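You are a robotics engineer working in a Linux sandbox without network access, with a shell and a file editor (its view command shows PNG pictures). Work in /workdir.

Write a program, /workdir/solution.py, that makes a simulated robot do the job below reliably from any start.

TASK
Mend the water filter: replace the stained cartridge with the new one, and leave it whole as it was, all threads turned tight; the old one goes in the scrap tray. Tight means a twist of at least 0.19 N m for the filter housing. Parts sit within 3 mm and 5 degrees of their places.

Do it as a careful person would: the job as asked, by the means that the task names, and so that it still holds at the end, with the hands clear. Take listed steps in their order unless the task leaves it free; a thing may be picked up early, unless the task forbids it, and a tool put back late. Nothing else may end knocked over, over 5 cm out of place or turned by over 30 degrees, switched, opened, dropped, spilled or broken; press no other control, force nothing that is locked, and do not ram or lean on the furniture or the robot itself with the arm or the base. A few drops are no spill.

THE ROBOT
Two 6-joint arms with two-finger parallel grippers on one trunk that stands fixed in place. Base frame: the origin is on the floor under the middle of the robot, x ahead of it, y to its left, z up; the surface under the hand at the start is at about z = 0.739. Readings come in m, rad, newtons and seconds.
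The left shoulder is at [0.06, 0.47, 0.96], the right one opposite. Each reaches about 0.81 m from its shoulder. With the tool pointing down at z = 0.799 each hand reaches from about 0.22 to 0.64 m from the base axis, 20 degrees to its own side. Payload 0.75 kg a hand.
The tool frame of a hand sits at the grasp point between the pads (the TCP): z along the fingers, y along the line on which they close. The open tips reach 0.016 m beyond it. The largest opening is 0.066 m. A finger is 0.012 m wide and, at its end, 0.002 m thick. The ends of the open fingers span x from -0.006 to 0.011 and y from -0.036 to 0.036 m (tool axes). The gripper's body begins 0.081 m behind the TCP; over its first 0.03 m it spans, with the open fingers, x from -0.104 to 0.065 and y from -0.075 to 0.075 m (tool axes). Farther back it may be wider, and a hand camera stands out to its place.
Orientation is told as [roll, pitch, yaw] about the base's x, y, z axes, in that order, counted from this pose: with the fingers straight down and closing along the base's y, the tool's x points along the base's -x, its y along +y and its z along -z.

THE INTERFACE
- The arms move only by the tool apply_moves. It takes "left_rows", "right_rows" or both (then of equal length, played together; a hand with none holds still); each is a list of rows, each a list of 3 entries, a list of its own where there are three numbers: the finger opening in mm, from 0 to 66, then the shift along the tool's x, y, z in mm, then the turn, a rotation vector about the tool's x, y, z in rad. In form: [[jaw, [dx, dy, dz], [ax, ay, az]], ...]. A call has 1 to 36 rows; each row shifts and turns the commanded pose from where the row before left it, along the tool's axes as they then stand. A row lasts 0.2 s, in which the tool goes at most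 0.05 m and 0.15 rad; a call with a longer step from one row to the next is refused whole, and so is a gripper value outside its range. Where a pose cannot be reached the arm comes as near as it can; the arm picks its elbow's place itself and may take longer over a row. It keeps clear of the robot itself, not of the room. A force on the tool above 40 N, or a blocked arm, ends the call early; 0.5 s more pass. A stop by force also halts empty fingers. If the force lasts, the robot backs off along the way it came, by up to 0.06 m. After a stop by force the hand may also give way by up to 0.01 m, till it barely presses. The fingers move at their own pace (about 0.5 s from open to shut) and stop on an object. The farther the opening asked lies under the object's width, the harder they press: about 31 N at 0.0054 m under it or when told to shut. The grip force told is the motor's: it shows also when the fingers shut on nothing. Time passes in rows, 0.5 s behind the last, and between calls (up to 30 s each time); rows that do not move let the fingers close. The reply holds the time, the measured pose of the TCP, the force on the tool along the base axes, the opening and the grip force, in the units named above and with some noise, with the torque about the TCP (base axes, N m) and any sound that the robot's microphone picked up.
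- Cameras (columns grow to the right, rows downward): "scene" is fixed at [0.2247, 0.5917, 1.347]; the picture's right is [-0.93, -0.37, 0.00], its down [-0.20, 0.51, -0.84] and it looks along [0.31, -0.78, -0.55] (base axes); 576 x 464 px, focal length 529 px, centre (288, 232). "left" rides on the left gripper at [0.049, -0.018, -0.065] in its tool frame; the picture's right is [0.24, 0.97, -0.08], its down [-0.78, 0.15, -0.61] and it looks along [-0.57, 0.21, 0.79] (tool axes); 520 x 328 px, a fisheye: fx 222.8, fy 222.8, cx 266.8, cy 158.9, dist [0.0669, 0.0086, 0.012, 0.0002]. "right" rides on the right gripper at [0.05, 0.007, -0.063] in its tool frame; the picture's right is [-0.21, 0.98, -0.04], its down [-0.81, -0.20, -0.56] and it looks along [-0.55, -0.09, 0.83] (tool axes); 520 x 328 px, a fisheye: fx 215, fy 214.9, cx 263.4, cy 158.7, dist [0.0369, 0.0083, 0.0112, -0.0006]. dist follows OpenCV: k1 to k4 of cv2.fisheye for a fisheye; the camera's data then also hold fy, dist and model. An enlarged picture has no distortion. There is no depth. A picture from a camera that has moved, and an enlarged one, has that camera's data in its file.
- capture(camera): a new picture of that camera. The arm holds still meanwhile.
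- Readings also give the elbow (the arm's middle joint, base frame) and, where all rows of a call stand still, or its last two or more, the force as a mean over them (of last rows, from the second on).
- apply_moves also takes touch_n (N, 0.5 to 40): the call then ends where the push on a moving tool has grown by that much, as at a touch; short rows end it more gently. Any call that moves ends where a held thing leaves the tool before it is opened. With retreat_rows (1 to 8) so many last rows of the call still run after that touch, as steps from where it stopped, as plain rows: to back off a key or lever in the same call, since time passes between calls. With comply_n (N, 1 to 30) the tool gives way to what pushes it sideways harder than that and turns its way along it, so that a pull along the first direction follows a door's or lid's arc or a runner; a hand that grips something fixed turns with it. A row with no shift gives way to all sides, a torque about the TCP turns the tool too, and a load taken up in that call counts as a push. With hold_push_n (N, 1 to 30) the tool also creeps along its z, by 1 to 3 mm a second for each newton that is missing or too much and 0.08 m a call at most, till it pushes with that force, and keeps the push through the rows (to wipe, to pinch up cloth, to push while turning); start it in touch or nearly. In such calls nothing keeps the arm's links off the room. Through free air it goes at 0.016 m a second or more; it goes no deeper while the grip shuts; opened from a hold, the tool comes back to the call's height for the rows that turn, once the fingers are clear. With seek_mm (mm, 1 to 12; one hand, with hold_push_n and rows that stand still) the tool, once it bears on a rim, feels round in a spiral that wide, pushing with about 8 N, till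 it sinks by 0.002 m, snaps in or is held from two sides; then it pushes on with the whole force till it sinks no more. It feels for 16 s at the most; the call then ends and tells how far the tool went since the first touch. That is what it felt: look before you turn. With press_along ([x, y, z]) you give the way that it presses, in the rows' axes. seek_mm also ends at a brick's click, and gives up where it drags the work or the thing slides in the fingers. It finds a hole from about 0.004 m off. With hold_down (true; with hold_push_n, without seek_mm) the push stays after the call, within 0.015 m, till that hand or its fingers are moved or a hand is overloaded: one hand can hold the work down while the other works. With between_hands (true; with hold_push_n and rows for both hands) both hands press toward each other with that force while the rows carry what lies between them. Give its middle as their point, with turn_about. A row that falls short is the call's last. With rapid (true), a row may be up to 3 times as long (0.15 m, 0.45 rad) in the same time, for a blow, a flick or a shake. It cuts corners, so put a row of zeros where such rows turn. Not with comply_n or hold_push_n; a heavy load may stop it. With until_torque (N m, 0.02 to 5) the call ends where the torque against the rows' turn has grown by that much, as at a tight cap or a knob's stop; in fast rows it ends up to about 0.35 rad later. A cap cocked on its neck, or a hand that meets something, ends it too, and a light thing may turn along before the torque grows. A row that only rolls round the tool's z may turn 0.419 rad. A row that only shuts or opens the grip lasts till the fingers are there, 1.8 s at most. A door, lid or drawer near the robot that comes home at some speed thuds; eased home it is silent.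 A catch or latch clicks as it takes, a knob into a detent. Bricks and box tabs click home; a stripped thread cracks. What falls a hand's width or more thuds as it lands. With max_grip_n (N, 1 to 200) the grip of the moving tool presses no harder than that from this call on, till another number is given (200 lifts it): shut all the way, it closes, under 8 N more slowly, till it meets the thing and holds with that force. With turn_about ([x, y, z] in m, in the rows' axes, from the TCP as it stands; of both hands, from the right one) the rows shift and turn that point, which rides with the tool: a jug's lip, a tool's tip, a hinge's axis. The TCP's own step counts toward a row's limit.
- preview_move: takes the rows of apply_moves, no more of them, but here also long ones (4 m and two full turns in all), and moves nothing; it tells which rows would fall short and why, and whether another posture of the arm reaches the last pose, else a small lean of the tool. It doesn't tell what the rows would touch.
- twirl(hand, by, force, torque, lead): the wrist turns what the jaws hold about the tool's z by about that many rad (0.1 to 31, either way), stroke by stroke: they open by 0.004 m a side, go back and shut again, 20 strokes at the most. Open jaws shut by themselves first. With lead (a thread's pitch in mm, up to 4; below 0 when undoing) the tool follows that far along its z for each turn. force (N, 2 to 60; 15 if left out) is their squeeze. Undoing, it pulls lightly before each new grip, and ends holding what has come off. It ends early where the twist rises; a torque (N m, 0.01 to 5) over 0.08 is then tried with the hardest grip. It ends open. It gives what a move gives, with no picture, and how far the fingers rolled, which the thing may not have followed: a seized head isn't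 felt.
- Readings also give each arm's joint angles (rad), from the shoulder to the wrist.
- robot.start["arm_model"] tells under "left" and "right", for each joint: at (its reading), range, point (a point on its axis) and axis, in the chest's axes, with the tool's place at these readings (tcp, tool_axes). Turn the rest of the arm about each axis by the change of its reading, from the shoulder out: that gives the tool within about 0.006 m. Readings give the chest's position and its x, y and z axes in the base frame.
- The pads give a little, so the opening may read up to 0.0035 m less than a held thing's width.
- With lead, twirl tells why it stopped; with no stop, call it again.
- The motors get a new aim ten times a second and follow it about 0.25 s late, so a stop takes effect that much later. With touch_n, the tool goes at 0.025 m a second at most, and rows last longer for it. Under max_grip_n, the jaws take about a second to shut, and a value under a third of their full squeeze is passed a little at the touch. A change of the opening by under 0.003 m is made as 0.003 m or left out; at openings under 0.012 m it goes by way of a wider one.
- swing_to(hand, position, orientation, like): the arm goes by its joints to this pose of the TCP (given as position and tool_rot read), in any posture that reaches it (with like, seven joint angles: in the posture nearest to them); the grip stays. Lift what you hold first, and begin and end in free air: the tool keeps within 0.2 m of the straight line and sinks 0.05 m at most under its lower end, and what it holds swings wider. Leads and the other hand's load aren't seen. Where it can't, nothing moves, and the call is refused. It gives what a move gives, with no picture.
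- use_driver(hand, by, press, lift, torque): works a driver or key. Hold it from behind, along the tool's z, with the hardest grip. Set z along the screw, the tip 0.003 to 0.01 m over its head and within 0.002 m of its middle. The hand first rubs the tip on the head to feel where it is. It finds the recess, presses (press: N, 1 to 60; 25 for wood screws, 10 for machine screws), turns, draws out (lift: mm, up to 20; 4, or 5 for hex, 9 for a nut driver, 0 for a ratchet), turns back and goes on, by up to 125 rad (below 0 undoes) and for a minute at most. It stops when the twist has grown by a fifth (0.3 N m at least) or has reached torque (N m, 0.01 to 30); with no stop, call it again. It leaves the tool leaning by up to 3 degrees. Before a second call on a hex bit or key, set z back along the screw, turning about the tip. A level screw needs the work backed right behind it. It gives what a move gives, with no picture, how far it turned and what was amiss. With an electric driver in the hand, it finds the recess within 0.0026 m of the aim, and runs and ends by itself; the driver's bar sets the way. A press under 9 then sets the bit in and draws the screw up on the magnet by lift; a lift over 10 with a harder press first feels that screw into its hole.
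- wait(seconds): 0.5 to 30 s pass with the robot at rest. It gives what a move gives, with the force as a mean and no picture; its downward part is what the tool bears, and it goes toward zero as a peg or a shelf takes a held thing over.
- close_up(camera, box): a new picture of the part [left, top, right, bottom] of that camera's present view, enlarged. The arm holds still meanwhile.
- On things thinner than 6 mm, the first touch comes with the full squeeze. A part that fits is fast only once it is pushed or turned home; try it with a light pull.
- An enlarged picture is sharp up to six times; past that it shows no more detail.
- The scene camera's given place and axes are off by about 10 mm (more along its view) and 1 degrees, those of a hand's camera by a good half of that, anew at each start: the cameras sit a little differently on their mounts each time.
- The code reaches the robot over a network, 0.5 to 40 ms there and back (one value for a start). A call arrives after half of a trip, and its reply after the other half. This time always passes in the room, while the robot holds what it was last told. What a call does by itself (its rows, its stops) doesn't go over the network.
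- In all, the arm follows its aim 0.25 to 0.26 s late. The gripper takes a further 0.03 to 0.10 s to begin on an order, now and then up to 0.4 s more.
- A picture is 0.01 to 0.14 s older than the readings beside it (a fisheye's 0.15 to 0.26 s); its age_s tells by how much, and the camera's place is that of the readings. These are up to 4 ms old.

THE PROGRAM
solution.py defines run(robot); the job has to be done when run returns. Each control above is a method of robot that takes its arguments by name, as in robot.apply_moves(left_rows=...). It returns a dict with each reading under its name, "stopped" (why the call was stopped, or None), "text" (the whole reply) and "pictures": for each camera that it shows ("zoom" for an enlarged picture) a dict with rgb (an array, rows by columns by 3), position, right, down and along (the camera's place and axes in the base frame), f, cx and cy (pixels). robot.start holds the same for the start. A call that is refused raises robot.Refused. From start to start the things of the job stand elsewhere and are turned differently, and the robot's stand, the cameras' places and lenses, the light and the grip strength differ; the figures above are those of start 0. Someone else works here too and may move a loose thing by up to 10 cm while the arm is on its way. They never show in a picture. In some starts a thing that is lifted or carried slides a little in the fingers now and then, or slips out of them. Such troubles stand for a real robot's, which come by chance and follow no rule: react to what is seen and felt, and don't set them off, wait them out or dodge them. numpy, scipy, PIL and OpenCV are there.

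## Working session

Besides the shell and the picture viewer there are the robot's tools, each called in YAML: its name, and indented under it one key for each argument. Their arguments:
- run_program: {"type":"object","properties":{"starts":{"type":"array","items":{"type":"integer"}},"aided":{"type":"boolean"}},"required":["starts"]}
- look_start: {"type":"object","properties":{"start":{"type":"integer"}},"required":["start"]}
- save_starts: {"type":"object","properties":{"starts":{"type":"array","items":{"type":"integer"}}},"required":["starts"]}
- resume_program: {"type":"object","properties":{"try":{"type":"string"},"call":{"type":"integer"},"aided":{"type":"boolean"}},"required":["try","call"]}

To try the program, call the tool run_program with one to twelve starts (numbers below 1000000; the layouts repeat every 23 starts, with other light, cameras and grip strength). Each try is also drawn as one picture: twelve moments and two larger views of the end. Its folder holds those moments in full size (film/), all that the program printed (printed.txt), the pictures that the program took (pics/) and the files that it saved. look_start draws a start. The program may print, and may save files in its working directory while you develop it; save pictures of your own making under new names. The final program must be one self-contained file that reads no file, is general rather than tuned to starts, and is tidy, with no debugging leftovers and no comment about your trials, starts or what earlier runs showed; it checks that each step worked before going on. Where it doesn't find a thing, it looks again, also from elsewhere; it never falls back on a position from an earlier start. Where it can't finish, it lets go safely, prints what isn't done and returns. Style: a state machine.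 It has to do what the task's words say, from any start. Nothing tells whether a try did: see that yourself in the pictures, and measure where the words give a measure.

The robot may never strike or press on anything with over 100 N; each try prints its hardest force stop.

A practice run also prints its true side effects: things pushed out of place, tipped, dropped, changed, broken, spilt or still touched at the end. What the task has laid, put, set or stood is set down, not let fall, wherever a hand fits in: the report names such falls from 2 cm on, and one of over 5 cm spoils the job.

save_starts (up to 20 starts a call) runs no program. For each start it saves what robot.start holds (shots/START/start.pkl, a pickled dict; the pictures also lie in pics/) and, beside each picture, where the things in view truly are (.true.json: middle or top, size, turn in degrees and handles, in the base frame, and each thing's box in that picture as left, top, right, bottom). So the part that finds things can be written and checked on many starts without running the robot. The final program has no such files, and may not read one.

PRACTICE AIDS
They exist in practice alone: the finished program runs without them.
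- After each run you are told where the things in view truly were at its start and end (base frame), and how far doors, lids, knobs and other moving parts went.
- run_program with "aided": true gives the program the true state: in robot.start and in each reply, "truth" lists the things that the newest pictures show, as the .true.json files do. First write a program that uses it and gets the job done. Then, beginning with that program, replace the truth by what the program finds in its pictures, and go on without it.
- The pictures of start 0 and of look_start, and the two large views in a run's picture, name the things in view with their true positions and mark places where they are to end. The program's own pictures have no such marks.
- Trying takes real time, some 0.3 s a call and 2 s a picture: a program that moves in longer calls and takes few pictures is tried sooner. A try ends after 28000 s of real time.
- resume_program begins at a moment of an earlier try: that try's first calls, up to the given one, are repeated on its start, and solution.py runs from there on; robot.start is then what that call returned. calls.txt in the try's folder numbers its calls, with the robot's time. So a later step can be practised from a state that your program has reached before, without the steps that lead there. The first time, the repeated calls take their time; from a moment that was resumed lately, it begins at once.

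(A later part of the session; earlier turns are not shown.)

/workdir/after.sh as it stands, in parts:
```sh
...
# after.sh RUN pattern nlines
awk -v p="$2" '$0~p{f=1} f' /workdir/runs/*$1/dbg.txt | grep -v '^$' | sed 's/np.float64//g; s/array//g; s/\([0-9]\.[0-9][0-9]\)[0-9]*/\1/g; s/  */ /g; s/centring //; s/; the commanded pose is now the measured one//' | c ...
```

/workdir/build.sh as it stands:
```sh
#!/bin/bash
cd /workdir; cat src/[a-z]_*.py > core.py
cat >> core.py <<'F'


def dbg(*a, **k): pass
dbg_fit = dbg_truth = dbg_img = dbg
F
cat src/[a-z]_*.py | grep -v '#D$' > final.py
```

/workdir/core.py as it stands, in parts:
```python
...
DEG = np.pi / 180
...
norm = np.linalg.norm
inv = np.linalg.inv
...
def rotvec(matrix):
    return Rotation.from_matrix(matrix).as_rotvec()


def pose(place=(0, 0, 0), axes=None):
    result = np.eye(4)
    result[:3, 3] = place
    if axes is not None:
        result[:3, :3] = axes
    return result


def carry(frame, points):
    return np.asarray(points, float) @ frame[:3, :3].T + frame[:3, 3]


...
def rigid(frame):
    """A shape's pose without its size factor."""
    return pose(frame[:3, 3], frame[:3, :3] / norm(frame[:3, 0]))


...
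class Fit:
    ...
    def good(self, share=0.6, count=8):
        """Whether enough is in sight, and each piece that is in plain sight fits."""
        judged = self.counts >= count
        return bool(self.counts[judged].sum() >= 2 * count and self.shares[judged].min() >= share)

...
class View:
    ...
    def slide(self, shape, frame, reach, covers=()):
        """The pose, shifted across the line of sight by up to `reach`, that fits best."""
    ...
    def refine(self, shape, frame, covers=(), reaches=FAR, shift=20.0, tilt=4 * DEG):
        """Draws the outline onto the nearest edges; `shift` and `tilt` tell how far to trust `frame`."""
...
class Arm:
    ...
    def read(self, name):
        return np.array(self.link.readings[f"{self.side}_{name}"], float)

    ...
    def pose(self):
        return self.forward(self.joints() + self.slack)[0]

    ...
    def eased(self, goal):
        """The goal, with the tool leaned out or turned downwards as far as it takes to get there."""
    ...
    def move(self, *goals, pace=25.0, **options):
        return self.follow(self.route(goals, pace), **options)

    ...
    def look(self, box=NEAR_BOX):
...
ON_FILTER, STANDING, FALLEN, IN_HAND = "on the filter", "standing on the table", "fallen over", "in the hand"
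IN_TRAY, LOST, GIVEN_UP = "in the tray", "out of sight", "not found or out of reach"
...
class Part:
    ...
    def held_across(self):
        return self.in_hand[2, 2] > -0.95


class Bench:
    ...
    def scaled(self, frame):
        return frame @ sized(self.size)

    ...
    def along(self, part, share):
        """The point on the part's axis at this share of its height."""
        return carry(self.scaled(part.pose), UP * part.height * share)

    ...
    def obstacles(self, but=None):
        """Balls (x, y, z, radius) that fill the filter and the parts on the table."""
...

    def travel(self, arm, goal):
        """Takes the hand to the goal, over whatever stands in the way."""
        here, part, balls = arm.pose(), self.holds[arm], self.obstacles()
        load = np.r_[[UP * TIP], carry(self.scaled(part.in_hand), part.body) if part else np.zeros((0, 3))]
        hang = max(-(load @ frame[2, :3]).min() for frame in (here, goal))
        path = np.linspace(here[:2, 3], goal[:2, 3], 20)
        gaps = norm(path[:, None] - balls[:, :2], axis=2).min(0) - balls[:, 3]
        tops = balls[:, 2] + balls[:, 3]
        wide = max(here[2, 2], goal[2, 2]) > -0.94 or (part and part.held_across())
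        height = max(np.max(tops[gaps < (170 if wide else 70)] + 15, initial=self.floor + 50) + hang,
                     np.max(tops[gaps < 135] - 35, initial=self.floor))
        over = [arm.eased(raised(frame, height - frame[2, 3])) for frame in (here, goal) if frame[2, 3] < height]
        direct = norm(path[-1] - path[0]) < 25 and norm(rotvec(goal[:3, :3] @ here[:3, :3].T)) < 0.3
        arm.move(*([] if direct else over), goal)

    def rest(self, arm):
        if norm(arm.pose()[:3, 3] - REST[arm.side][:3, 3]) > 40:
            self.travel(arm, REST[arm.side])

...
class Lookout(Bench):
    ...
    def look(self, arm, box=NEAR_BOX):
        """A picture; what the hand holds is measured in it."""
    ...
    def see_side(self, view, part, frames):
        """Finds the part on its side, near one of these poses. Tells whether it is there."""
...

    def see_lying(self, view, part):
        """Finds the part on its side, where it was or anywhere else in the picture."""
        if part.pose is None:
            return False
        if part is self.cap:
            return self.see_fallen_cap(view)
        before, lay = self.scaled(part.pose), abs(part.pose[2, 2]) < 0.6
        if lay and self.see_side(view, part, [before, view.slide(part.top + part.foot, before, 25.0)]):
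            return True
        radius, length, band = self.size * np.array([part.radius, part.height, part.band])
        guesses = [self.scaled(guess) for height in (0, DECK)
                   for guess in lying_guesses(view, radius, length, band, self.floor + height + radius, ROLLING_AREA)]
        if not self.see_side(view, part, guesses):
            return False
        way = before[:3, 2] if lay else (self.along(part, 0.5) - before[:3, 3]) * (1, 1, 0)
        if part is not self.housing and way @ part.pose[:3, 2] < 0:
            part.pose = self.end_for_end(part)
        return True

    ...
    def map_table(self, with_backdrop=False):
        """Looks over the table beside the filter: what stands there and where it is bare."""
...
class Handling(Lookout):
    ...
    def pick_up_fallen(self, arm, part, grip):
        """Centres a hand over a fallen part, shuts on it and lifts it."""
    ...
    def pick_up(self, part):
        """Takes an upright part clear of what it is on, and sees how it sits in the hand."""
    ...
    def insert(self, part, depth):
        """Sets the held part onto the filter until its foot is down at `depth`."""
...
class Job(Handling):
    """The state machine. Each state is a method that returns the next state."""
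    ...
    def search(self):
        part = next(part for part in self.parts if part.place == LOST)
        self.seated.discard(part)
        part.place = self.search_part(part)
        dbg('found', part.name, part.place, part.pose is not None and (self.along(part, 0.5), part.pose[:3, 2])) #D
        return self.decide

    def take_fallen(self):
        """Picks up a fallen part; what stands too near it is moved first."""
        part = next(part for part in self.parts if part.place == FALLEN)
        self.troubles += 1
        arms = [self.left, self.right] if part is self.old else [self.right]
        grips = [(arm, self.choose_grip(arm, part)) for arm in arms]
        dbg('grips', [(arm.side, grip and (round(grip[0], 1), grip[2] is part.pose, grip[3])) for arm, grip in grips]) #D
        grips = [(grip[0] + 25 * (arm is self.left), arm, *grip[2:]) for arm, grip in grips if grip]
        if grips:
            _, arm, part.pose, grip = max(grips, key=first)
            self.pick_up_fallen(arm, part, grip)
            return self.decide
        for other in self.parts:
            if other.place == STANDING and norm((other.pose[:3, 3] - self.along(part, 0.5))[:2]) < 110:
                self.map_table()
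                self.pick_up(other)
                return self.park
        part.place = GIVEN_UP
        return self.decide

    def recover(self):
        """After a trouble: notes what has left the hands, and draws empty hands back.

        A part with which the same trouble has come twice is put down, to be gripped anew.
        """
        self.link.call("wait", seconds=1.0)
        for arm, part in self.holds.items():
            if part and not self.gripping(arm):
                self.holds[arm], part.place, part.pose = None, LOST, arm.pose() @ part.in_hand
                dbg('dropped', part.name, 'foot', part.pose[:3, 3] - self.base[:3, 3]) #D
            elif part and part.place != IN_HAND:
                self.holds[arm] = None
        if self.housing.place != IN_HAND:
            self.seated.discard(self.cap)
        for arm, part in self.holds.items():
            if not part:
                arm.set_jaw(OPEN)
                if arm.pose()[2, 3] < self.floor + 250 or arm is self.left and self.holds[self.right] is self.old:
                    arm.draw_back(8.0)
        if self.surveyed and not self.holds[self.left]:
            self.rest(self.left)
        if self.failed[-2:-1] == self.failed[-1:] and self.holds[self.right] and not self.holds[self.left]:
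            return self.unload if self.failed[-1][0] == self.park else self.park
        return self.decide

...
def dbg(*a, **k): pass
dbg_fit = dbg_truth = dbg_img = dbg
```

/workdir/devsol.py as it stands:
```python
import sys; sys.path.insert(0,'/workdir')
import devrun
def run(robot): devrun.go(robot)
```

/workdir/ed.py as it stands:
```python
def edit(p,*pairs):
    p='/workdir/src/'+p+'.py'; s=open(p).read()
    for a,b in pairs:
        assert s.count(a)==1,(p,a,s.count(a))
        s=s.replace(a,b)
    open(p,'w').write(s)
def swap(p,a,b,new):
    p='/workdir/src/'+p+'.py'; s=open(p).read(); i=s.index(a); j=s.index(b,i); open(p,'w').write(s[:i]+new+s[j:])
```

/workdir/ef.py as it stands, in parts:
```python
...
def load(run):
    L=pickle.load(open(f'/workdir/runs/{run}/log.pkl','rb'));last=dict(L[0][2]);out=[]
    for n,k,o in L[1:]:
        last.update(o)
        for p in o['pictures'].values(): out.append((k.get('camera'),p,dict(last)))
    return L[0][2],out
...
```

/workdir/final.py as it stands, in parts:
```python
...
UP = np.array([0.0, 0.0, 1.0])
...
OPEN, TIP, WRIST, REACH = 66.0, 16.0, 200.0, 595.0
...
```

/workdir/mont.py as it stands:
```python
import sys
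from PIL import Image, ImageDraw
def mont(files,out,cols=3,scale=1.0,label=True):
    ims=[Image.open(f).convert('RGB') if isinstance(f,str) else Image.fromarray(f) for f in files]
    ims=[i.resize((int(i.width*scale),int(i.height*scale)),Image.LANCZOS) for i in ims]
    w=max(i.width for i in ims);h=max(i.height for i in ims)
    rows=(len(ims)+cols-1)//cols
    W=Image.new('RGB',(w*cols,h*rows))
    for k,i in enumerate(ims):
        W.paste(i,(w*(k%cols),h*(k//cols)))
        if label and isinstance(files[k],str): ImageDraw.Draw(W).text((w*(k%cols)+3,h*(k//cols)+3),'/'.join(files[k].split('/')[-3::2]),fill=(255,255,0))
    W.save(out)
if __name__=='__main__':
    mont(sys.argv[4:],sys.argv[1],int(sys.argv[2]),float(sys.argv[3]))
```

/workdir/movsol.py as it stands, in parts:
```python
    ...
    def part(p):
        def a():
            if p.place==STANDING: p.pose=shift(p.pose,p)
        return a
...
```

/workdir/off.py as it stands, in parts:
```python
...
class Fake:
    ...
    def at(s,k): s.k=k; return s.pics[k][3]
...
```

```bash
cd /workdir && python - <<'E'
from ed import *
edit('f_cell',
('''    def see_lying(self, view, part):''','''    def see_end(self, view, part):
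        """Finds a lying part about where it was, if just one of its ends is in the picture."""
        shape = part.top + part.foot
        fit = view.refine(shape, view.slide(shape, self.scaled(part.pose), 15.0), shift=8.0, tilt=0.5 * DEG)
        dbg_fit(view, 'end ' + part.name, shape, fit) #D
        found = fit.counts.min() < 8 and fit.good(0.75)
        if found:
            part.pose = rigid(fit.pose)
        return found

    def see_lying(self, view, part):'''),
('''        if lay and self.see_side(view, part, [before, view.slide(part.top + part.foot, before, 25.0)]):
            return True
''','''        if lay and (self.see_side(view, part, [before, view.slide(part.top + part.foot, before, 25.0)])
                    or part.place == FALLEN and self.see_end(view, part)):
            return True
'''))
swap('h_job','''        if grips:
            _, arm''','''    def recover''','''        near = [other for other in self.parts
                if other.place == STANDING and norm((other.pose[:3, 3] - self.along(part, 0.5))[:2]) < 110]
        if near and all(score < -80 for score, *_ in grips):
            self.map_table()
            self.pick_up(near[0])
            return self.park
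        if grips:
            _, arm, part.pose, grip = max(grips, key=first)
            self.pick_up_fallen(arm, part, grip)
        else:
            part.place = GIVEN_UP
        return self.decide

''')
E
./build.sh; cat > t12.py <<'E'
from off import *
import core
run='040_start286'; F=Fake(run); fits=pickle.load(open(f'runs/{run}/fits.pkl','rb'))
b=[f for f in fits if f[0]==35][0]
J=Job(F); J.size=norm(b[3][:3,0]); arm=J.right
txt=open(f'runs/{run}/dbg.txt').read(); m=re.search(r'^base \[([^\]]*)\] \S+ \[([^\]]*)\]',txt,re.M)
J.floor=float(m.group(1).split()[2]); arm.slack=np.array(m.group(2).split(),float)*DEG
F.at(35); J.link.readings.update(F.pics[35][2]); arm.mount=inv(arm.pose())@b[4]
F.at(36); v=arm.look(); h=J.housing; h.place=FALLEN; h.pose=rigid(b[3])
core.dbg_fit=lambda v,t,s,f: print(t,f and (f.shares,f.counts))
print(J.see_lying(v,h), h.pose[:3,3]-b[3][:3,3])
E
python t12.py
```

```text
lying housing None
end housing (array([0.95, 0.  ]), array([37,  0]))
True [-1.61  7.02 -2.6 ]
```

run_program:
  starts: [286]

```text
start 286: the program ran to its end; ended at 604 s after 462 calls; force stops 0; side effects: none; picture: runs/041_start286/film.png
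truly, at the start (base frame, m): new cartridge middle [0.284, -0.213, 0.808], turned 32.0 degrees; filter housing middle [0.431, -0.064, 0.858], turned -99.0 degrees; stained cartridge middle [0.431, -0.064, 0.845], turned -99.0 degrees; scrap top [0.56, 0.241, 0.753], turned -102.0 degrees; water filter middle [0.45, -0.001, 0.854], turned -99.0 degrees; scrap tray middle [0.56, 0.241, 0.766], turned -102.0 degrees
truly, at the end (base frame, m): new cartridge middle [0.431, -0.064, 0.845], turned 30.0 degrees; filter housing middle [0.431, -0.064, 0.858], turned -114.0 degrees; stained cartridge middle [0.563, 0.241, 0.775], turned -11.0 degrees; scrap top [0.56, 0.241, 0.753], turned -102.0 degrees; water filter middle [0.45, -0.001, 0.854], turned -99.0 degrees; scrap tray middle [0.56, 0.241, 0.766], turned -102.0 degrees; thrust collar middle [0.402, 0.515, 0.755], turned -44.0 degrees; top nut middle [0.46, 0.528, 0.759], turned -44.0 degrees
fit_cap: the centring cap is not in the right hand
The housing is tightened with 0.37 N m.
The filter is mended and the stained cartridge is in the scrap tray.
```

```bash
cd /workdir && sed -n '1,3p;127,132p' runs/040_start286/calls.txt | cut -c1-140; cat > replay.py <<'E'
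import pickle, devrun
class Replay:
    def __init__(s,robot,run,n):
        s.r=robot; s.log=pickle.load(open(f'/workdir/runs/{run}/log.pkl','rb'))[:n+1]; s.start=s.log[0][2]; s.k=0; s.Refused=robot.Refused
    def __getattr__(s,name):
        def f(**k):
            s.k+=1
            if s.k<len(s.log):
                assert s.log[s.k][0]==name,(s.k,name)
                return s.log[s.k][2]
            return getattr(s.r,name)(**k)
        return f
def go(robot,run,n): devrun.go(Replay(robot,run,n))
E
cat > mkres.sh <<'E'
#!/bin/bash
cat > /workdir/solution.py <<F
import sys; sys.path.insert(0,'/workdir')
import replay
def run(robot): replay.go(robot,'$1',$2)
F
E
chmod +x mkres.sh; ./mkres.sh 040_start286 129
```

```text
1 1.8 s apply_moves
2 3.1 s apply_moves
3 4.1 s wait
127 182.9 s wait
128 182.9 s close_up
129 187.3 s apply_moves
130 188.8 s wait
131 190.1 s apply_moves
132 191.1 s apply_moves
```

resume_program:
  try: "040_start286"
  call: 129

```text
start 286: the program ran to its end; ended at 797 s after 435 calls; force stops 0; side effects: none; picture: runs/042_start286/film.png
truly, at the start (base frame, m): new cartridge middle [0.284, -0.213, 0.808], turned 32.0 degrees; filter housing middle [0.431, -0.064, 0.858], turned -99.0 degrees; stained cartridge middle [0.431, -0.064, 0.845], turned -99.0 degrees; scrap top [0.56, 0.241, 0.753], turned -102.0 degrees; water filter middle [0.45, -0.001, 0.854], turned -99.0 degrees; scrap tray middle [0.56, 0.241, 0.766], turned -102.0 degrees
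truly, at the end (base frame, m): new cartridge middle [0.431, -0.065, 0.845], turned -21.0 degrees; filter housing middle [0.431, -0.065, 0.858], turned 52.0 degrees; stained cartridge middle [0.554, 0.241, 0.775], turned -11.0 degrees; scrap top [0.56, 0.241, 0.753], turned -102.0 degrees; water filter middle [0.451, -0.002, 0.854], turned -100.0 degrees; scrap tray middle [0.56, 0.241, 0.766], turned -102.0 degrees; thrust collar middle [0.402, 0.515, 0.755], turned -44.0 degrees; top nut middle [0.46, 0.528, 0.759], turned -44.0 degrees
park: the right arm was stopped: stopped in row 15 (right hand): the held thing left the tool; the commanded pose is now the measured one
park: the right arm was stopped: stopped in row 15 (right hand): the held thing left the tool; the commanded pose is now the measured one
The housing is tightened with 0.38 N m.
The filter is mended and the stained cartridge is in the scrap tray.
```

```bash
cd /workdir && grep "^==\|^grips\|^dropped\|^found\|^spot\|^stand" runs/042_start286/dbg.txt | sed 's/np.float64//g; s/array//g; s/\([0-9]\.[0-9][0-9]\)[0-9]*/\1/g; s/  */ /g' | cut -c1-140 | sed -n 7,34p; python - <<'E'
from ed import *
swap('f_cell','''    def travel(self''','''    def rest(self''','''    def safe_heights(self, path, hang, width):
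        """How high the hand has to be at each point of a path, with a load that hangs so low and so wide."""
        balls = self.obstacles()
        gaps = norm(path[:, None, :2] - balls[:, :2], axis=2) - balls[:, 3]
        over = np.select([gaps < width, gaps < 70, gaps < 135], [hang + 15, TIP + 15, -35], -np.inf)
        return (balls[:, 2] + balls[:, 3] + over).max(1, initial=self.floor + 50 + hang)

    def travel(self, arm, goal):
        """Takes the hand to the goal, over whatever stands in the way; an upright load goes up and down aslant."""
        here, part = arm.pose(), self.holds[arm]
        load = np.r_[[UP * TIP], carry(self.scaled(part.in_hand), part.body) if part else np.zeros((0, 3))]
        hang = max(-(load @ frame[2, :3]).min() for frame in (here, goal))
        wide = max(here[2, 2], goal[2, 2]) > -0.94 or (part and part.held_across())
        path = np.linspace(here[:3, 3], goal[:3, 3], 30)
        heights = self.safe_heights(path, hang, 170 if wide else part.radius + 32 if part else 70)
        stops = [(here, 0, heights.max()), (goal, -1, heights.max())]
        if part and not wide:
            up, down = (int(np.argmax(way > way[0])) for way in (heights, heights[::-1]))
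            stops = [(here, 0, heights[0]), (goal if up else here, max(up - 1, 0), heights.max()),
                     (goal, -max(down, 1), heights.max()), (goal, -1, heights[-1])]
        over = [arm.eased(pose((*path[k, :2], height), frame[:3, :3]))
                for frame, k, height in stops if path[k, 2] < height]
        direct = norm((path[-1] - path[0])[:2]) < 25 and norm(rotvec(goal[:3, :3] @ here[:3, :3].T)) < 0.3
        arm.move(*([] if direct else over), goal)

''')
E
```

```text
== park 181.9
spot housing [ 378. -304. 753.84]
== recover 187.3
dropped housing foot [ -60.14 -234.67 122.8 ]
== search 196.0
found housing fallen over (([ 289.09, -279. , 785.26]), ([-0.93, -0.36, -0.01]))
== take_fallen 204.1
grips [('right', ((-122.8), True, Grip(share=0.79, yaw=None, tilt=(-0.43), lean=(-0.38), aside=(0.0), depth=6)))]
== park 226.8
spot new cartridge [ 522. -256. 753.84]
== recover 231.9
dropped new cartridge foot [ 85.31 -185.06 50.61]
== search 238.0
found new cartridge fallen over (([ 381.57, -235.2 , 776.67]), ([-0.62, 0.79, -0. ]))
== take_fallen 244.7
grips [('right', ((-59.7), True, Grip(share=0.79, yaw=None, tilt=(0.52), lean=(-0.12), aside=(-14.49), depth=6)))]
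== park 264.1
stand ((48.35), ([ 516.92, -254.71, 851.09]), (([ 0.75, 0.56, 1.89, -1.54, 0.88, 2.33]), (2.64)))
== take_fallen 294.3
grips [('right', ((-45.3), True, Grip(share=0.53, yaw=None, tilt=(-0.08), lean=(0.0), aside=(0.0), depth=6)))]
== park 319.4
stand ((0.79), ([ 408.06, -217.46, 791. ]), (([ 0.59, 0.56, 1.7 , 0.11, 0.95, -2.32]), (0.59)))
== search 336.6
found housing fallen over (([ 412.87, -224.06, 782.77]), ([-0.97, 0.26, 0.01]))
== take_fallen 348.2
grips [('right', ((-4.8), True, Grip(share=0.53, yaw=None, tilt=(0.52), lean=(0.0), aside=(0.0), depth=6)))]
== park 369.8
stand ((3.72), ([ 422.12, -219.2 , 834.82]), (([ 1.01, 0.56, 1.98, -1.34, 1.08, 2.47]), (3.26)))
```

```bash
cd /workdir && python - <<'E'
from ed import *
swap('f_cell','''    def travel(self''','''    def rest(self''','''    def travel(self, arm, goal):
        """Takes the hand to the goal, over whatever stands in the way; an upright load goes up and down aslant."""
        here, part = arm.pose(), self.holds[arm]
        load = np.r_[[UP * TIP], carry(self.scaled(part.in_hand), part.body) if part else np.zeros((0, 3))]
        load = np.concatenate([load @ frame[:3, :3].T for frame in (here, goal)])
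        wide = max(here[2, 2], goal[2, 2]) > -0.94 or (part and part.held_across())
        path = np.linspace(here[:3, 3], goal[:3, 3], 30)
        heights = self.safe_heights(path, -load[:, 2].min(), 170 if wide else norm(load[:, :2], axis=1).max() + 30)
        stops = [(here, 0, heights.max()), (goal, -1, heights.max())]
        if part and not wide and np.ptp(heights) > 30:
            up, down = (max(np.argmax(way > way[0]), 1) for way in (heights, heights[::-1]))
            stops = [(here, 0, heights[0]), (goal, up - 1, heights.max()),
                     (goal, -down, heights.max()), (goal, -1, heights[-1])]
        over = [arm.eased(pose((*path[k, :2], height), frame[:3, :3]))
                for frame, k, height in stops if path[k, 2] < height]
        direct = norm((path[-1] - path[0])[:2]) < 25 and norm(rotvec(goal[:3, :3] @ here[:3, :3].T)) < 0.3
        arm.move(*([] if direct else over), goal)

''')
E
./build.sh; awk 'length>120' final.py; cp devsol.py solution.py
```

```text
(no output)
```

run_program:
  starts: [306,307,308,309,310,322,323,324,325,326,327,328]

```text
start 306: the program ran to its end; ended at 602 s after 447 calls; force stops 0; side effects: none; picture: runs/043_start306/film.png
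truly, at the start (base frame, m): new cartridge middle [0.457, -0.209, 0.792], turned 117.0 degrees; filter housing middle [0.414, -0.119, 0.836], turned -86.0 degrees; stained cartridge middle [0.414, -0.119, 0.824], turned -86.0 degrees; scrap top [0.497, 0.196, 0.744], turned -82.0 degrees; water filter middle [0.417, -0.06, 0.833], turned -86.0 degrees; scrap tray middle [0.497, 0.196, 0.758], turned -82.0 degrees; leaflet middle [0.717, 0.037, 0.882], turned -83.0 degrees; top nut middle [0.438, 0.416, 0.749], turned -59.0 degrees
truly, at the end (base frame, m): new cartridge middle [0.414, -0.119, 0.824], turned 127.0 degrees; filter housing middle [0.414, -0.119, 0.836], turned -164.0 degrees; stained cartridge middle [0.498, 0.197, 0.763], turned 8.0 degrees; scrap top [0.497, 0.196, 0.744], turned -82.0 degrees; water filter middle [0.417, -0.06, 0.833], turned -86.0 degrees; scrap tray middle [0.497, 0.196, 0.758], turned -82.0 degrees; top nut middle [0.438, 0.416, 0.749], turned -59.0 degrees; thrust collar middle [0.413, 0.509, 0.745], turned -60.0 degrees; crank grip middle [0.489, 0.497, 0.758], turned -96.0 degrees
The housing is tightened with 0.37 N m.
The filter is mended and the stained cartridge is in the scrap tray.

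start 307: the program ran to its end; ended at 590 s after 464 calls; force stops 0; side effects: none; picture: runs/043_start307/film.png
truly, at the start (base frame, m): new cartridge middle [0.425, -0.164, 0.782], turned -61.0 degrees; filter housing middle [0.426, -0.069, 0.825], turned -107.0 degrees; stained cartridge middle [0.426, -0.069, 0.814], turned -107.0 degrees; scrap top [0.539, 0.22, 0.734], turned -95.0 degrees; water filter middle [0.451, -0.017, 0.822], turned -107.0 degrees; scrap tray middle [0.539, 0.22, 0.748], turned -95.0 degrees; leaflet middle [0.727, 0.033, 0.863], turned -88.0 degrees
truly, at the end (base frame, m): new cartridge middle [0.426, -0.069, 0.814], turned -53.0 degrees; filter housing middle [0.426, -0.069, 0.825], turned 180.0 degrees; stained cartridge middle [0.535, 0.216, 0.753], turned -2.0 degrees; scrap top [0.539, 0.22, 0.734], turned -95.0 degrees; water filter middle [0.451, -0.017, 0.822], turned -107.0 degrees; scrap tray middle [0.539, 0.22, 0.748], turned -95.0 degrees; top nut middle [0.424, 0.493, 0.74], turned -91.0 degrees
The housing is tightened with 0.37 N m.
The filter is mended and the stained cartridge is in the scrap tray.

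start 308: the program ran to its end; ended at 819 s after 574 calls; force stops 0; side effects: none; picture: runs/043_start308/film.png
truly, at the start (base frame, m): new cartridge middle [0.44, -0.335, 0.794], turned 145.0 degrees; centring cap middle [0.447, -0.127, 0.885], turned -110.0 degrees; filter housing middle [0.447, -0.127, 0.839], turned -110.0 degrees; stained cartridge middle [0.447, -0.127, 0.827], turned -110.0 degrees; scrap top [0.628, 0.116, 0.744], turned -100.0 degrees; water filter middle [0.475, -0.074, 0.836], turned -110.0 degrees; leaflet middle [0.771, -0.22, 0.877], turned -80.0 degrees; sample bag middle [0.643, -0.587, 0.818]; caddy shelf middle [0.443, -0.663, 0.759], turned -96.0 degrees
truly, at the end (base frame, m): new cartridge middle [0.449, -0.128, 0.827], turned 170.0 degrees; centring cap middle [0.449, -0.128, 0.885], turned -174.0 degrees; filter housing middle [0.449, -0.128, 0.839], turned 116.0 degrees; stained cartridge middle [0.623, 0.118, 0.764], turned -9.0 degrees; scrap top [0.622, 0.117, 0.744], turned -100.0 degrees; water filter middle [0.476, -0.074, 0.836], turned -109.0 degrees
take_housing: the right arm was stopped: stopped in row 6 (right hand): the held thing left the tool; the commanded pose is now the measured one
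park: the right arm was stopped: stopped in row 20 (right hand): the held thing left the tool; the commanded pose is now the measured one
park: the right arm was stopped: stopped in row 18 (right hand): the held thing left the tool; the commanded pose is now the measured one
The housing is tightened with 0.37 N m.
The filter is mended and the stained cartridge is in the scrap tray.

start 309: the program ran to its end; ended at 632 s after 483 calls; force stops 0; side effects: none; picture: runs/043_start309/film.png
truly, at the start (base frame, m): new cartridge middle [0.284, -0.213, 0.808], turned 32.0 degrees; filter housing middle [0.431, -0.064, 0.858], turned -99.0 degrees; stained cartridge middle [0.431, -0.064, 0.845], turned -99.0 degrees; scrap top [0.56, 0.241, 0.753], turned -101.0 degrees; water filter middle [0.45, 0.0, 0.854], turned -99.0 degrees; scrap tray middle [0.56, 0.241, 0.766], turned -101.0 degrees
truly, at the end (base frame, m): new cartridge middle [0.431, -0.064, 0.845], turned 26.0 degrees; filter housing middle [0.431, -0.064, 0.858], turned -115.0 degrees; stained cartridge middle [0.552, 0.24, 0.775], turned -11.0 degrees; scrap top [0.56, 0.241, 0.753], turned -101.0 degrees; water filter middle [0.45, -0.001, 0.854], turned -99.0 degrees; scrap tray middle [0.56, 0.241, 0.766], turned -101.0 degrees; thrust collar middle [0.402, 0.515, 0.755], turned -44.0 degrees; top nut middle [0.46, 0.528, 0.759], turned -44.0 degrees
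fit_housing: the right arm was stopped: stopped in row 5 (right hand): the held thing left the tool; the commanded pose is now the measured one
The housing is tightened with 0.37 N m.
The filter is mended and the stained cartridge is in the scrap tray.

start 310: the program ran to its end; ended at 624 s after 468 calls; force stops 0; side effects: none; picture: runs/043_start310/film.png
truly, at the start (base frame, m): new cartridge middle [0.482, -0.308, 0.79], turned 85.0 degrees; filter housing middle [0.434, -0.108, 0.836], turned -100.0 degrees; stained cartridge middle [0.434, -0.108, 0.824], turned -100.0 degrees; scrap top [0.529, 0.176, 0.74], turned -83.0 degrees; water filter middle [0.452, -0.049, 0.833], turned -100.0 degrees; scrap tray middle [0.529, 0.176, 0.753], turned -83.0 degrees
truly, at the end (base frame, m): new cartridge middle [0.435, -0.108, 0.824], turned 109.0 degrees; filter housing middle [0.435, -0.108, 0.836], turned 2.0 degrees; stained cartridge middle [0.521, 0.174, 0.76], turned 7.0 degrees; scrap top [0.529, 0.176, 0.74], turned -83.0 degrees; scrap tray middle [0.529, 0.176, 0.753], turned -83.0 degrees; water filter middle [0.453, -0.05, 0.833], turned -99.0 degrees; top nut middle [0.468, 0.424, 0.746], turned -122.0 degrees
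The housing is tightened with 0.37 N m.
The filter is mended and the stained cartridge is in the scrap tray.

start 322: the program ran to its end; ended at 568 s after 433 calls; force stops 0; side effects: none; picture: runs/043_start322/film.png
truly, at the start (base frame, m): new cartridge middle [0.537, -0.31, 0.793], turned -6.0 degrees; centring cap middle [0.458, -0.142, 0.882], turned -104.0 degrees; filter housing middle [0.458, -0.142, 0.838], turned -104.0 degrees; stained cartridge middle [0.458, -0.142, 0.826], turned -104.0 degrees; scrap top [0.566, 0.132, 0.743], turned -92.0 degrees; water filter middle [0.481, -0.087, 0.835], turned -104.0 degrees; scrap tray middle [0.566, 0.132, 0.757], turned -92.0 degrees
truly, at the end (base frame, m): new cartridge middle [0.458, -0.142, 0.826], turned 15.0 degrees; centring cap middle [0.458, -0.142, 0.882], turned -103.0 degrees; filter housing middle [0.458, -0.142, 0.838], turned 139.0 degrees; stained cartridge middle [0.569, 0.135, 0.763], turned -1.0 degrees; scrap top [0.566, 0.132, 0.743], turned -92.0 degrees; water filter middle [0.481, -0.087, 0.835], turned -104.0 degrees; top nut middle [0.442, 0.422, 0.749], turned -125.0 degrees; scrap tray middle [0.566, 0.132, 0.757], turned -92.0 degrees; thrust collar middle [0.505, 0.472, 0.745], turned -133.0 degrees; ring burr middle [0.433, 0.535, 0.75], turned -41.0 degrees
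The housing is tightened with 0.36 N m.
The filter is mended and the stained cartridge is in the scrap tray.

start 323: the program ran to its end; ended at 637 s after 483 calls; force stops 0; side effects: none; picture: runs/043_start323/film.png
truly, at the start (base frame, m): new cartridge middle [0.459, -0.201, 0.796], turned -101.0 degrees; filter housing middle [0.463, -0.073, 0.842], turned -92.0 degrees; stained cartridge middle [0.463, -0.073, 0.83], turned -92.0 degrees; scrap top [0.447, 0.217, 0.746], turned -90.0 degrees; scrap tray middle [0.447, 0.217, 0.76], turned -90.0 degrees; water filter middle [0.474, -0.012, 0.839], turned -92.0 degrees; top nut middle [0.439, 0.468, 0.751], turned -78.0 degrees
truly, at the end (base frame, m): new cartridge middle [0.463, -0.073, 0.83], turned -86.0 degrees; filter housing middle [0.463, -0.073, 0.842], turned 88.0 degrees; stained cartridge middle [0.447, 0.212, 0.766], turned 0.0 degrees; scrap top [0.447, 0.217, 0.746], turned -90.0 degrees; scrap tray middle [0.447, 0.217, 0.76], turned -90.0 degrees; top nut middle [0.439, 0.468, 0.751], turned -78.0 degrees; water filter middle [0.474, -0.012, 0.839], turned -92.0 degrees; thrust collar middle [0.45, 0.539, 0.747], turned -39.0 degrees
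The housing is tightened with 0.36 N m.
The filter is mended and the stained cartridge is in the scrap tray.

start 324: the program ran to its end; ended at 659 s after 473 calls; force stops 0; side effects: none; picture: runs/043_start324/film.png
truly, at the start (base frame, m): new cartridge middle [0.56, -0.259, 0.79], turned -85.0 degrees; filter housing middle [0.45, -0.116, 0.835], turned -67.0 degrees; stained cartridge middle [0.45, -0.116, 0.823], turned -67.0 degrees; scrap top [0.432, 0.159, 0.741], turned -95.0 degrees; scrap tray middle [0.432, 0.159, 0.755], turned -95.0 degrees; water filter middle [0.434, -0.058, 0.832], turned -67.0 degrees; top nut middle [0.378, 0.392, 0.746], turned -107.0 degrees
truly, at the end (base frame, m): new cartridge middle [0.45, -0.116, 0.823], turned -66.0 degrees; filter housing middle [0.45, -0.116, 0.835], turned 88.0 degrees; stained cartridge middle [0.425, 0.156, 0.76], turned -4.0 degrees; scrap top [0.432, 0.159, 0.741], turned -95.0 degrees; top nut middle [0.378, 0.392, 0.746], turned -107.0 degrees; scrap tray middle [0.432, 0.159, 0.755], turned -95.0 degrees; water filter middle [0.434, -0.058, 0.832], turned -67.0 degrees; crank grip middle [0.428, 0.457, 0.756], turned -120.0 degrees; thrust collar middle [0.354, 0.514, 0.742], turned -145.0 degrees; crank middle [0.552, 0.449, 0.752], turned -89.0 degrees
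park: the right arm was stopped: stopped in row 15 (right hand): the held thing left the tool; the commanded pose is now the measured one
The housing is tightened with 0.36 N m.
The filter is mended and the stained cartridge is in the scrap tray.

start 325: the program ran to its end; ended at 585 s after 440 calls; force stops 0; side effects: none; picture: runs/043_start325/film.png
truly, at the start (base frame, m): new cartridge middle [0.281, -0.221, 0.786], turned -78.0 degrees; filter housing middle [0.371, -0.132, 0.831], turned -92.0 degrees; stained cartridge middle [0.371, -0.132, 0.819], turned -92.0 degrees; scrap top [0.489, 0.16, 0.737], turned -81.0 degrees; water filter middle [0.381, -0.073, 0.828], turned -92.0 degrees; scrap tray middle [0.489, 0.16, 0.751], turned -81.0 degrees; leaflet middle [0.613, -0.211, 0.858], turned -88.0 degrees
truly, at the end (base frame, m): new cartridge middle [0.372, -0.132, 0.819], turned -80.0 degrees; filter housing middle [0.372, -0.132, 0.831], turned -123.0 degrees; stained cartridge middle [0.484, 0.157, 0.757], turned 9.0 degrees; scrap top [0.489, 0.16, 0.737], turned -81.0 degrees; water filter middle [0.382, -0.073, 0.828], turned -92.0 degrees; scrap tray middle [0.489, 0.16, 0.751], turned -81.0 degrees; top nut middle [0.456, 0.4, 0.741], turned -82.0 degrees; leaflet middle [0.613, -0.211, 0.858], turned -88.0 degrees; thrust collar middle [0.378, 0.448, 0.738], turned -84.0 degrees; sample bag middle [0.481, -0.574, 0.821]
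The housing is tightened with 0.36 N m.
The filter is mended and the stained cartridge is in the scrap tray.

start 326: the program ran to its end; ended at 560 s after 424 calls; force stops 0; side effects: none; picture: runs/043_start326/film.png
truly, at the start (base frame, m): new cartridge middle [0.551, -0.317, 0.797], turned -87.0 degrees; filter housing middle [0.43, -0.136, 0.847], turned -104.0 degrees; stained cartridge middle [0.43, -0.136, 0.833], turned -104.0 degrees; scrap top [0.546, 0.155, 0.742], turned -92.0 degrees; water filter middle [0.455, -0.074, 0.843], turned -104.0 degrees; scrap tray middle [0.546, 0.155, 0.756], turned -92.0 degrees
truly, at the end (base frame, m): new cartridge middle [0.43, -0.136, 0.833], turned -62.0 degrees; filter housing middle [0.429, -0.136, 0.847], turned 166.0 degrees; stained cartridge middle [0.542, 0.154, 0.764], turned -3.0 degrees; scrap top [0.546, 0.155, 0.742], turned -92.0 degrees; water filter middle [0.454, -0.074, 0.843], turned -104.0 degrees; scrap tray middle [0.546, 0.155, 0.756], turned -92.0 degrees; thrust collar middle [0.475, 0.477, 0.743], turned -125.0 degrees; top nut middle [0.539, 0.444, 0.747], turned -51.0 degrees
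The housing is tightened with 0.36 N m.
The filter is mended and the stained cartridge is in the scrap tray.

start 327: the program ran to its end; ended at 578 s after 445 calls; force stops 0; side effects: none; picture: runs/043_start327/film.png
truly, at the start (base frame, m): new cartridge middle [0.459, -0.221, 0.79], turned 56.0 degrees; centring cap middle [0.382, -0.094, 0.888], turned -102.0 degrees; filter housing middle [0.382, -0.094, 0.839], turned -102.0 degrees; stained cartridge middle [0.382, -0.094, 0.826], turned -102.0 degrees; scrap top [0.443, 0.188, 0.735], turned -79.0 degrees; water filter middle [0.405, -0.033, 0.835], turned -102.0 degrees; scrap tray middle [0.443, 0.188, 0.748], turned -79.0 degrees; sample bag middle [0.568, -0.5, 0.818]
truly, at the end (base frame, m): new cartridge middle [0.383, -0.094, 0.826], turned 75.0 degrees; centring cap middle [0.382, -0.094, 0.888], turned -100.0 degrees; filter housing middle [0.383, -0.095, 0.839], turned 90.0 degrees; stained cartridge middle [0.443, 0.193, 0.756], turned 11.0 degrees; scrap top [0.443, 0.188, 0.735], turned -79.0 degrees; scrap tray middle [0.443, 0.188, 0.748], turned -79.0 degrees; water filter middle [0.405, -0.033, 0.835], turned -102.0 degrees; top nut middle [0.324, 0.479, 0.741], turned -67.0 degrees; sample bag middle [0.568, -0.5, 0.818]; thrust collar middle [0.321, 0.538, 0.737], turned -76.0 degrees
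The housing is tightened with 0.37 N m.
The filter is mended and the stained cartridge is in the scrap tray.

start 328: the program ran to its end; ended at 589 s after 449 calls; force stops 0; side effects: none; picture: runs/043_start328/film.png
truly, at the start (base frame, m): new cartridge middle [0.42, -0.335, 0.789], turned -47.0 degrees; filter housing middle [0.458, -0.097, 0.834], turned -90.0 degrees; stained cartridge middle [0.458, -0.097, 0.822], turned -90.0 degrees; scrap top [0.62, 0.22, 0.74], turned -95.0 degrees; water filter middle [0.466, -0.038, 0.831], turned -90.0 degrees; scrap tray middle [0.62, 0.22, 0.753], turned -95.0 degrees
truly, at the end (base frame, m): new cartridge middle [0.458, -0.097, 0.822], turned -25.0 degrees; filter housing middle [0.458, -0.097, 0.834], turned 167.0 degrees; stained cartridge middle [0.613, 0.213, 0.76], turned -5.0 degrees; scrap top [0.62, 0.22, 0.74], turned -95.0 degrees; water filter middle [0.466, -0.038, 0.831], turned -90.0 degrees; crank grip middle [0.526, 0.47, 0.755], turned -114.0 degrees
The housing is tightened with 0.36 N m.
The filter is mended and the stained cartridge is in the scrap tray.
```

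```bash
cd /workdir && for s in 308 309 324; do echo "# $s"; grep "^dropped\|^found\|^spot\|^base\|left the tool'" runs/043_start$s/dbg.txt | sed 's/np.float64//g; s/array//g; s/\([0-9]\.[0-9]\)[0-9]*/\1/g; s/  */ /g' | cut -c1-110; done; cat > t13.py <<'E'
import pickle,glob,numpy as np,sys
for d in sorted(glob.glob(f'runs/{sys.argv[1]}_*')):
    log=pickle.load(open(d+'/log.pkl','rb'))
    f=[(round(float(np.linalg.norm(o[s+'_force'])),0),s[0],round(o['t'])) for n,k,o in log for s in('left','right') if s+'_force' in o]
    print(d[-3:],max(f),end='; ')
E
python t13.py 043
```

```text
# 308
base [ 448.4 -134.6 735.3] 1.0 [-0. 0.4 0.4 -3.2 0.8 1.2]
dropped housing foot [-0.4 -1.6 68.3]
found housing on the filter (([ 448.9, -134.8, 839.4]), ([-0., -0., 1.]))
spot housing [ 546. -268. 735.3]
spot centring cap [ 582. -424. 735.3]
dropped centring cap foot [ 113.1 -243.9 162.6 ]
found centring cap fallen over (([ 572.1 , -336.0, 754.7]), ([ 0.0, -0.0, -1. ]))
dropped centring cap foot [-116.8 -113.9 13.6]
found centring cap fallen over (([ 346.5, -192.8, 755.0]), ([-0.0, 0.0, -1. ]))
found centring cap standing on the table (([ 325.3, -242.7, 743.1]), ([0., 0., 1.]))
# 309
base [435.4 -66.3 752.4] 1.0 [ 0. 0.2 -0.2 -1.2 -0.5 -1.2]
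spot housing [ 378. -304. 752.4]
spot centring cap [ 534. -220. 752.4]
dropped housing foot [ -49.5 -194.6 116.4]
found housing standing on the table (([ 377.5, -305.6, 823.6]), ([0., 0., 1.]))
# 324
base [ 454.9 -119.7 741.6 ] 0.9 [ 0. 0.0 -0.3 -1.1 -0.2 0.2 ]
spot housing [ 462. -352. 741.6]
spot centring cap [ 318. -244. 741.6]
dropped centring cap foot [-132.8 -122.1 41.1]
found centring cap standing on the table (([ 337.1, -228.0, 748.7]), ([0., 0., 1.]))
306 (20.0, 'r', 502); 307 (17.0, 'r', 573); 308 (22.0, 'r', 413); 309 (13.0, 'r', 73); 310 (18.0, 'r', 498); 322 (20.0, 'r', 555); 323 (12.0, 'r', 628); 324 (14.0, 'r', 552); 325 (16.0, 'r', 376); 326 (14.0, 'r', 544); 327 (19.0, 'r', 483); 328 (17.0, 'r', 576); 
```

```bash
cd /workdir && cp -r src src_v43 && cp final.py solution.py && python -c "import ast;ast.parse(open('solution.py').read())" && grep -c . solution.py && grep -n "open(\|dbg\|truth" solution.py
```

```text
1680
```

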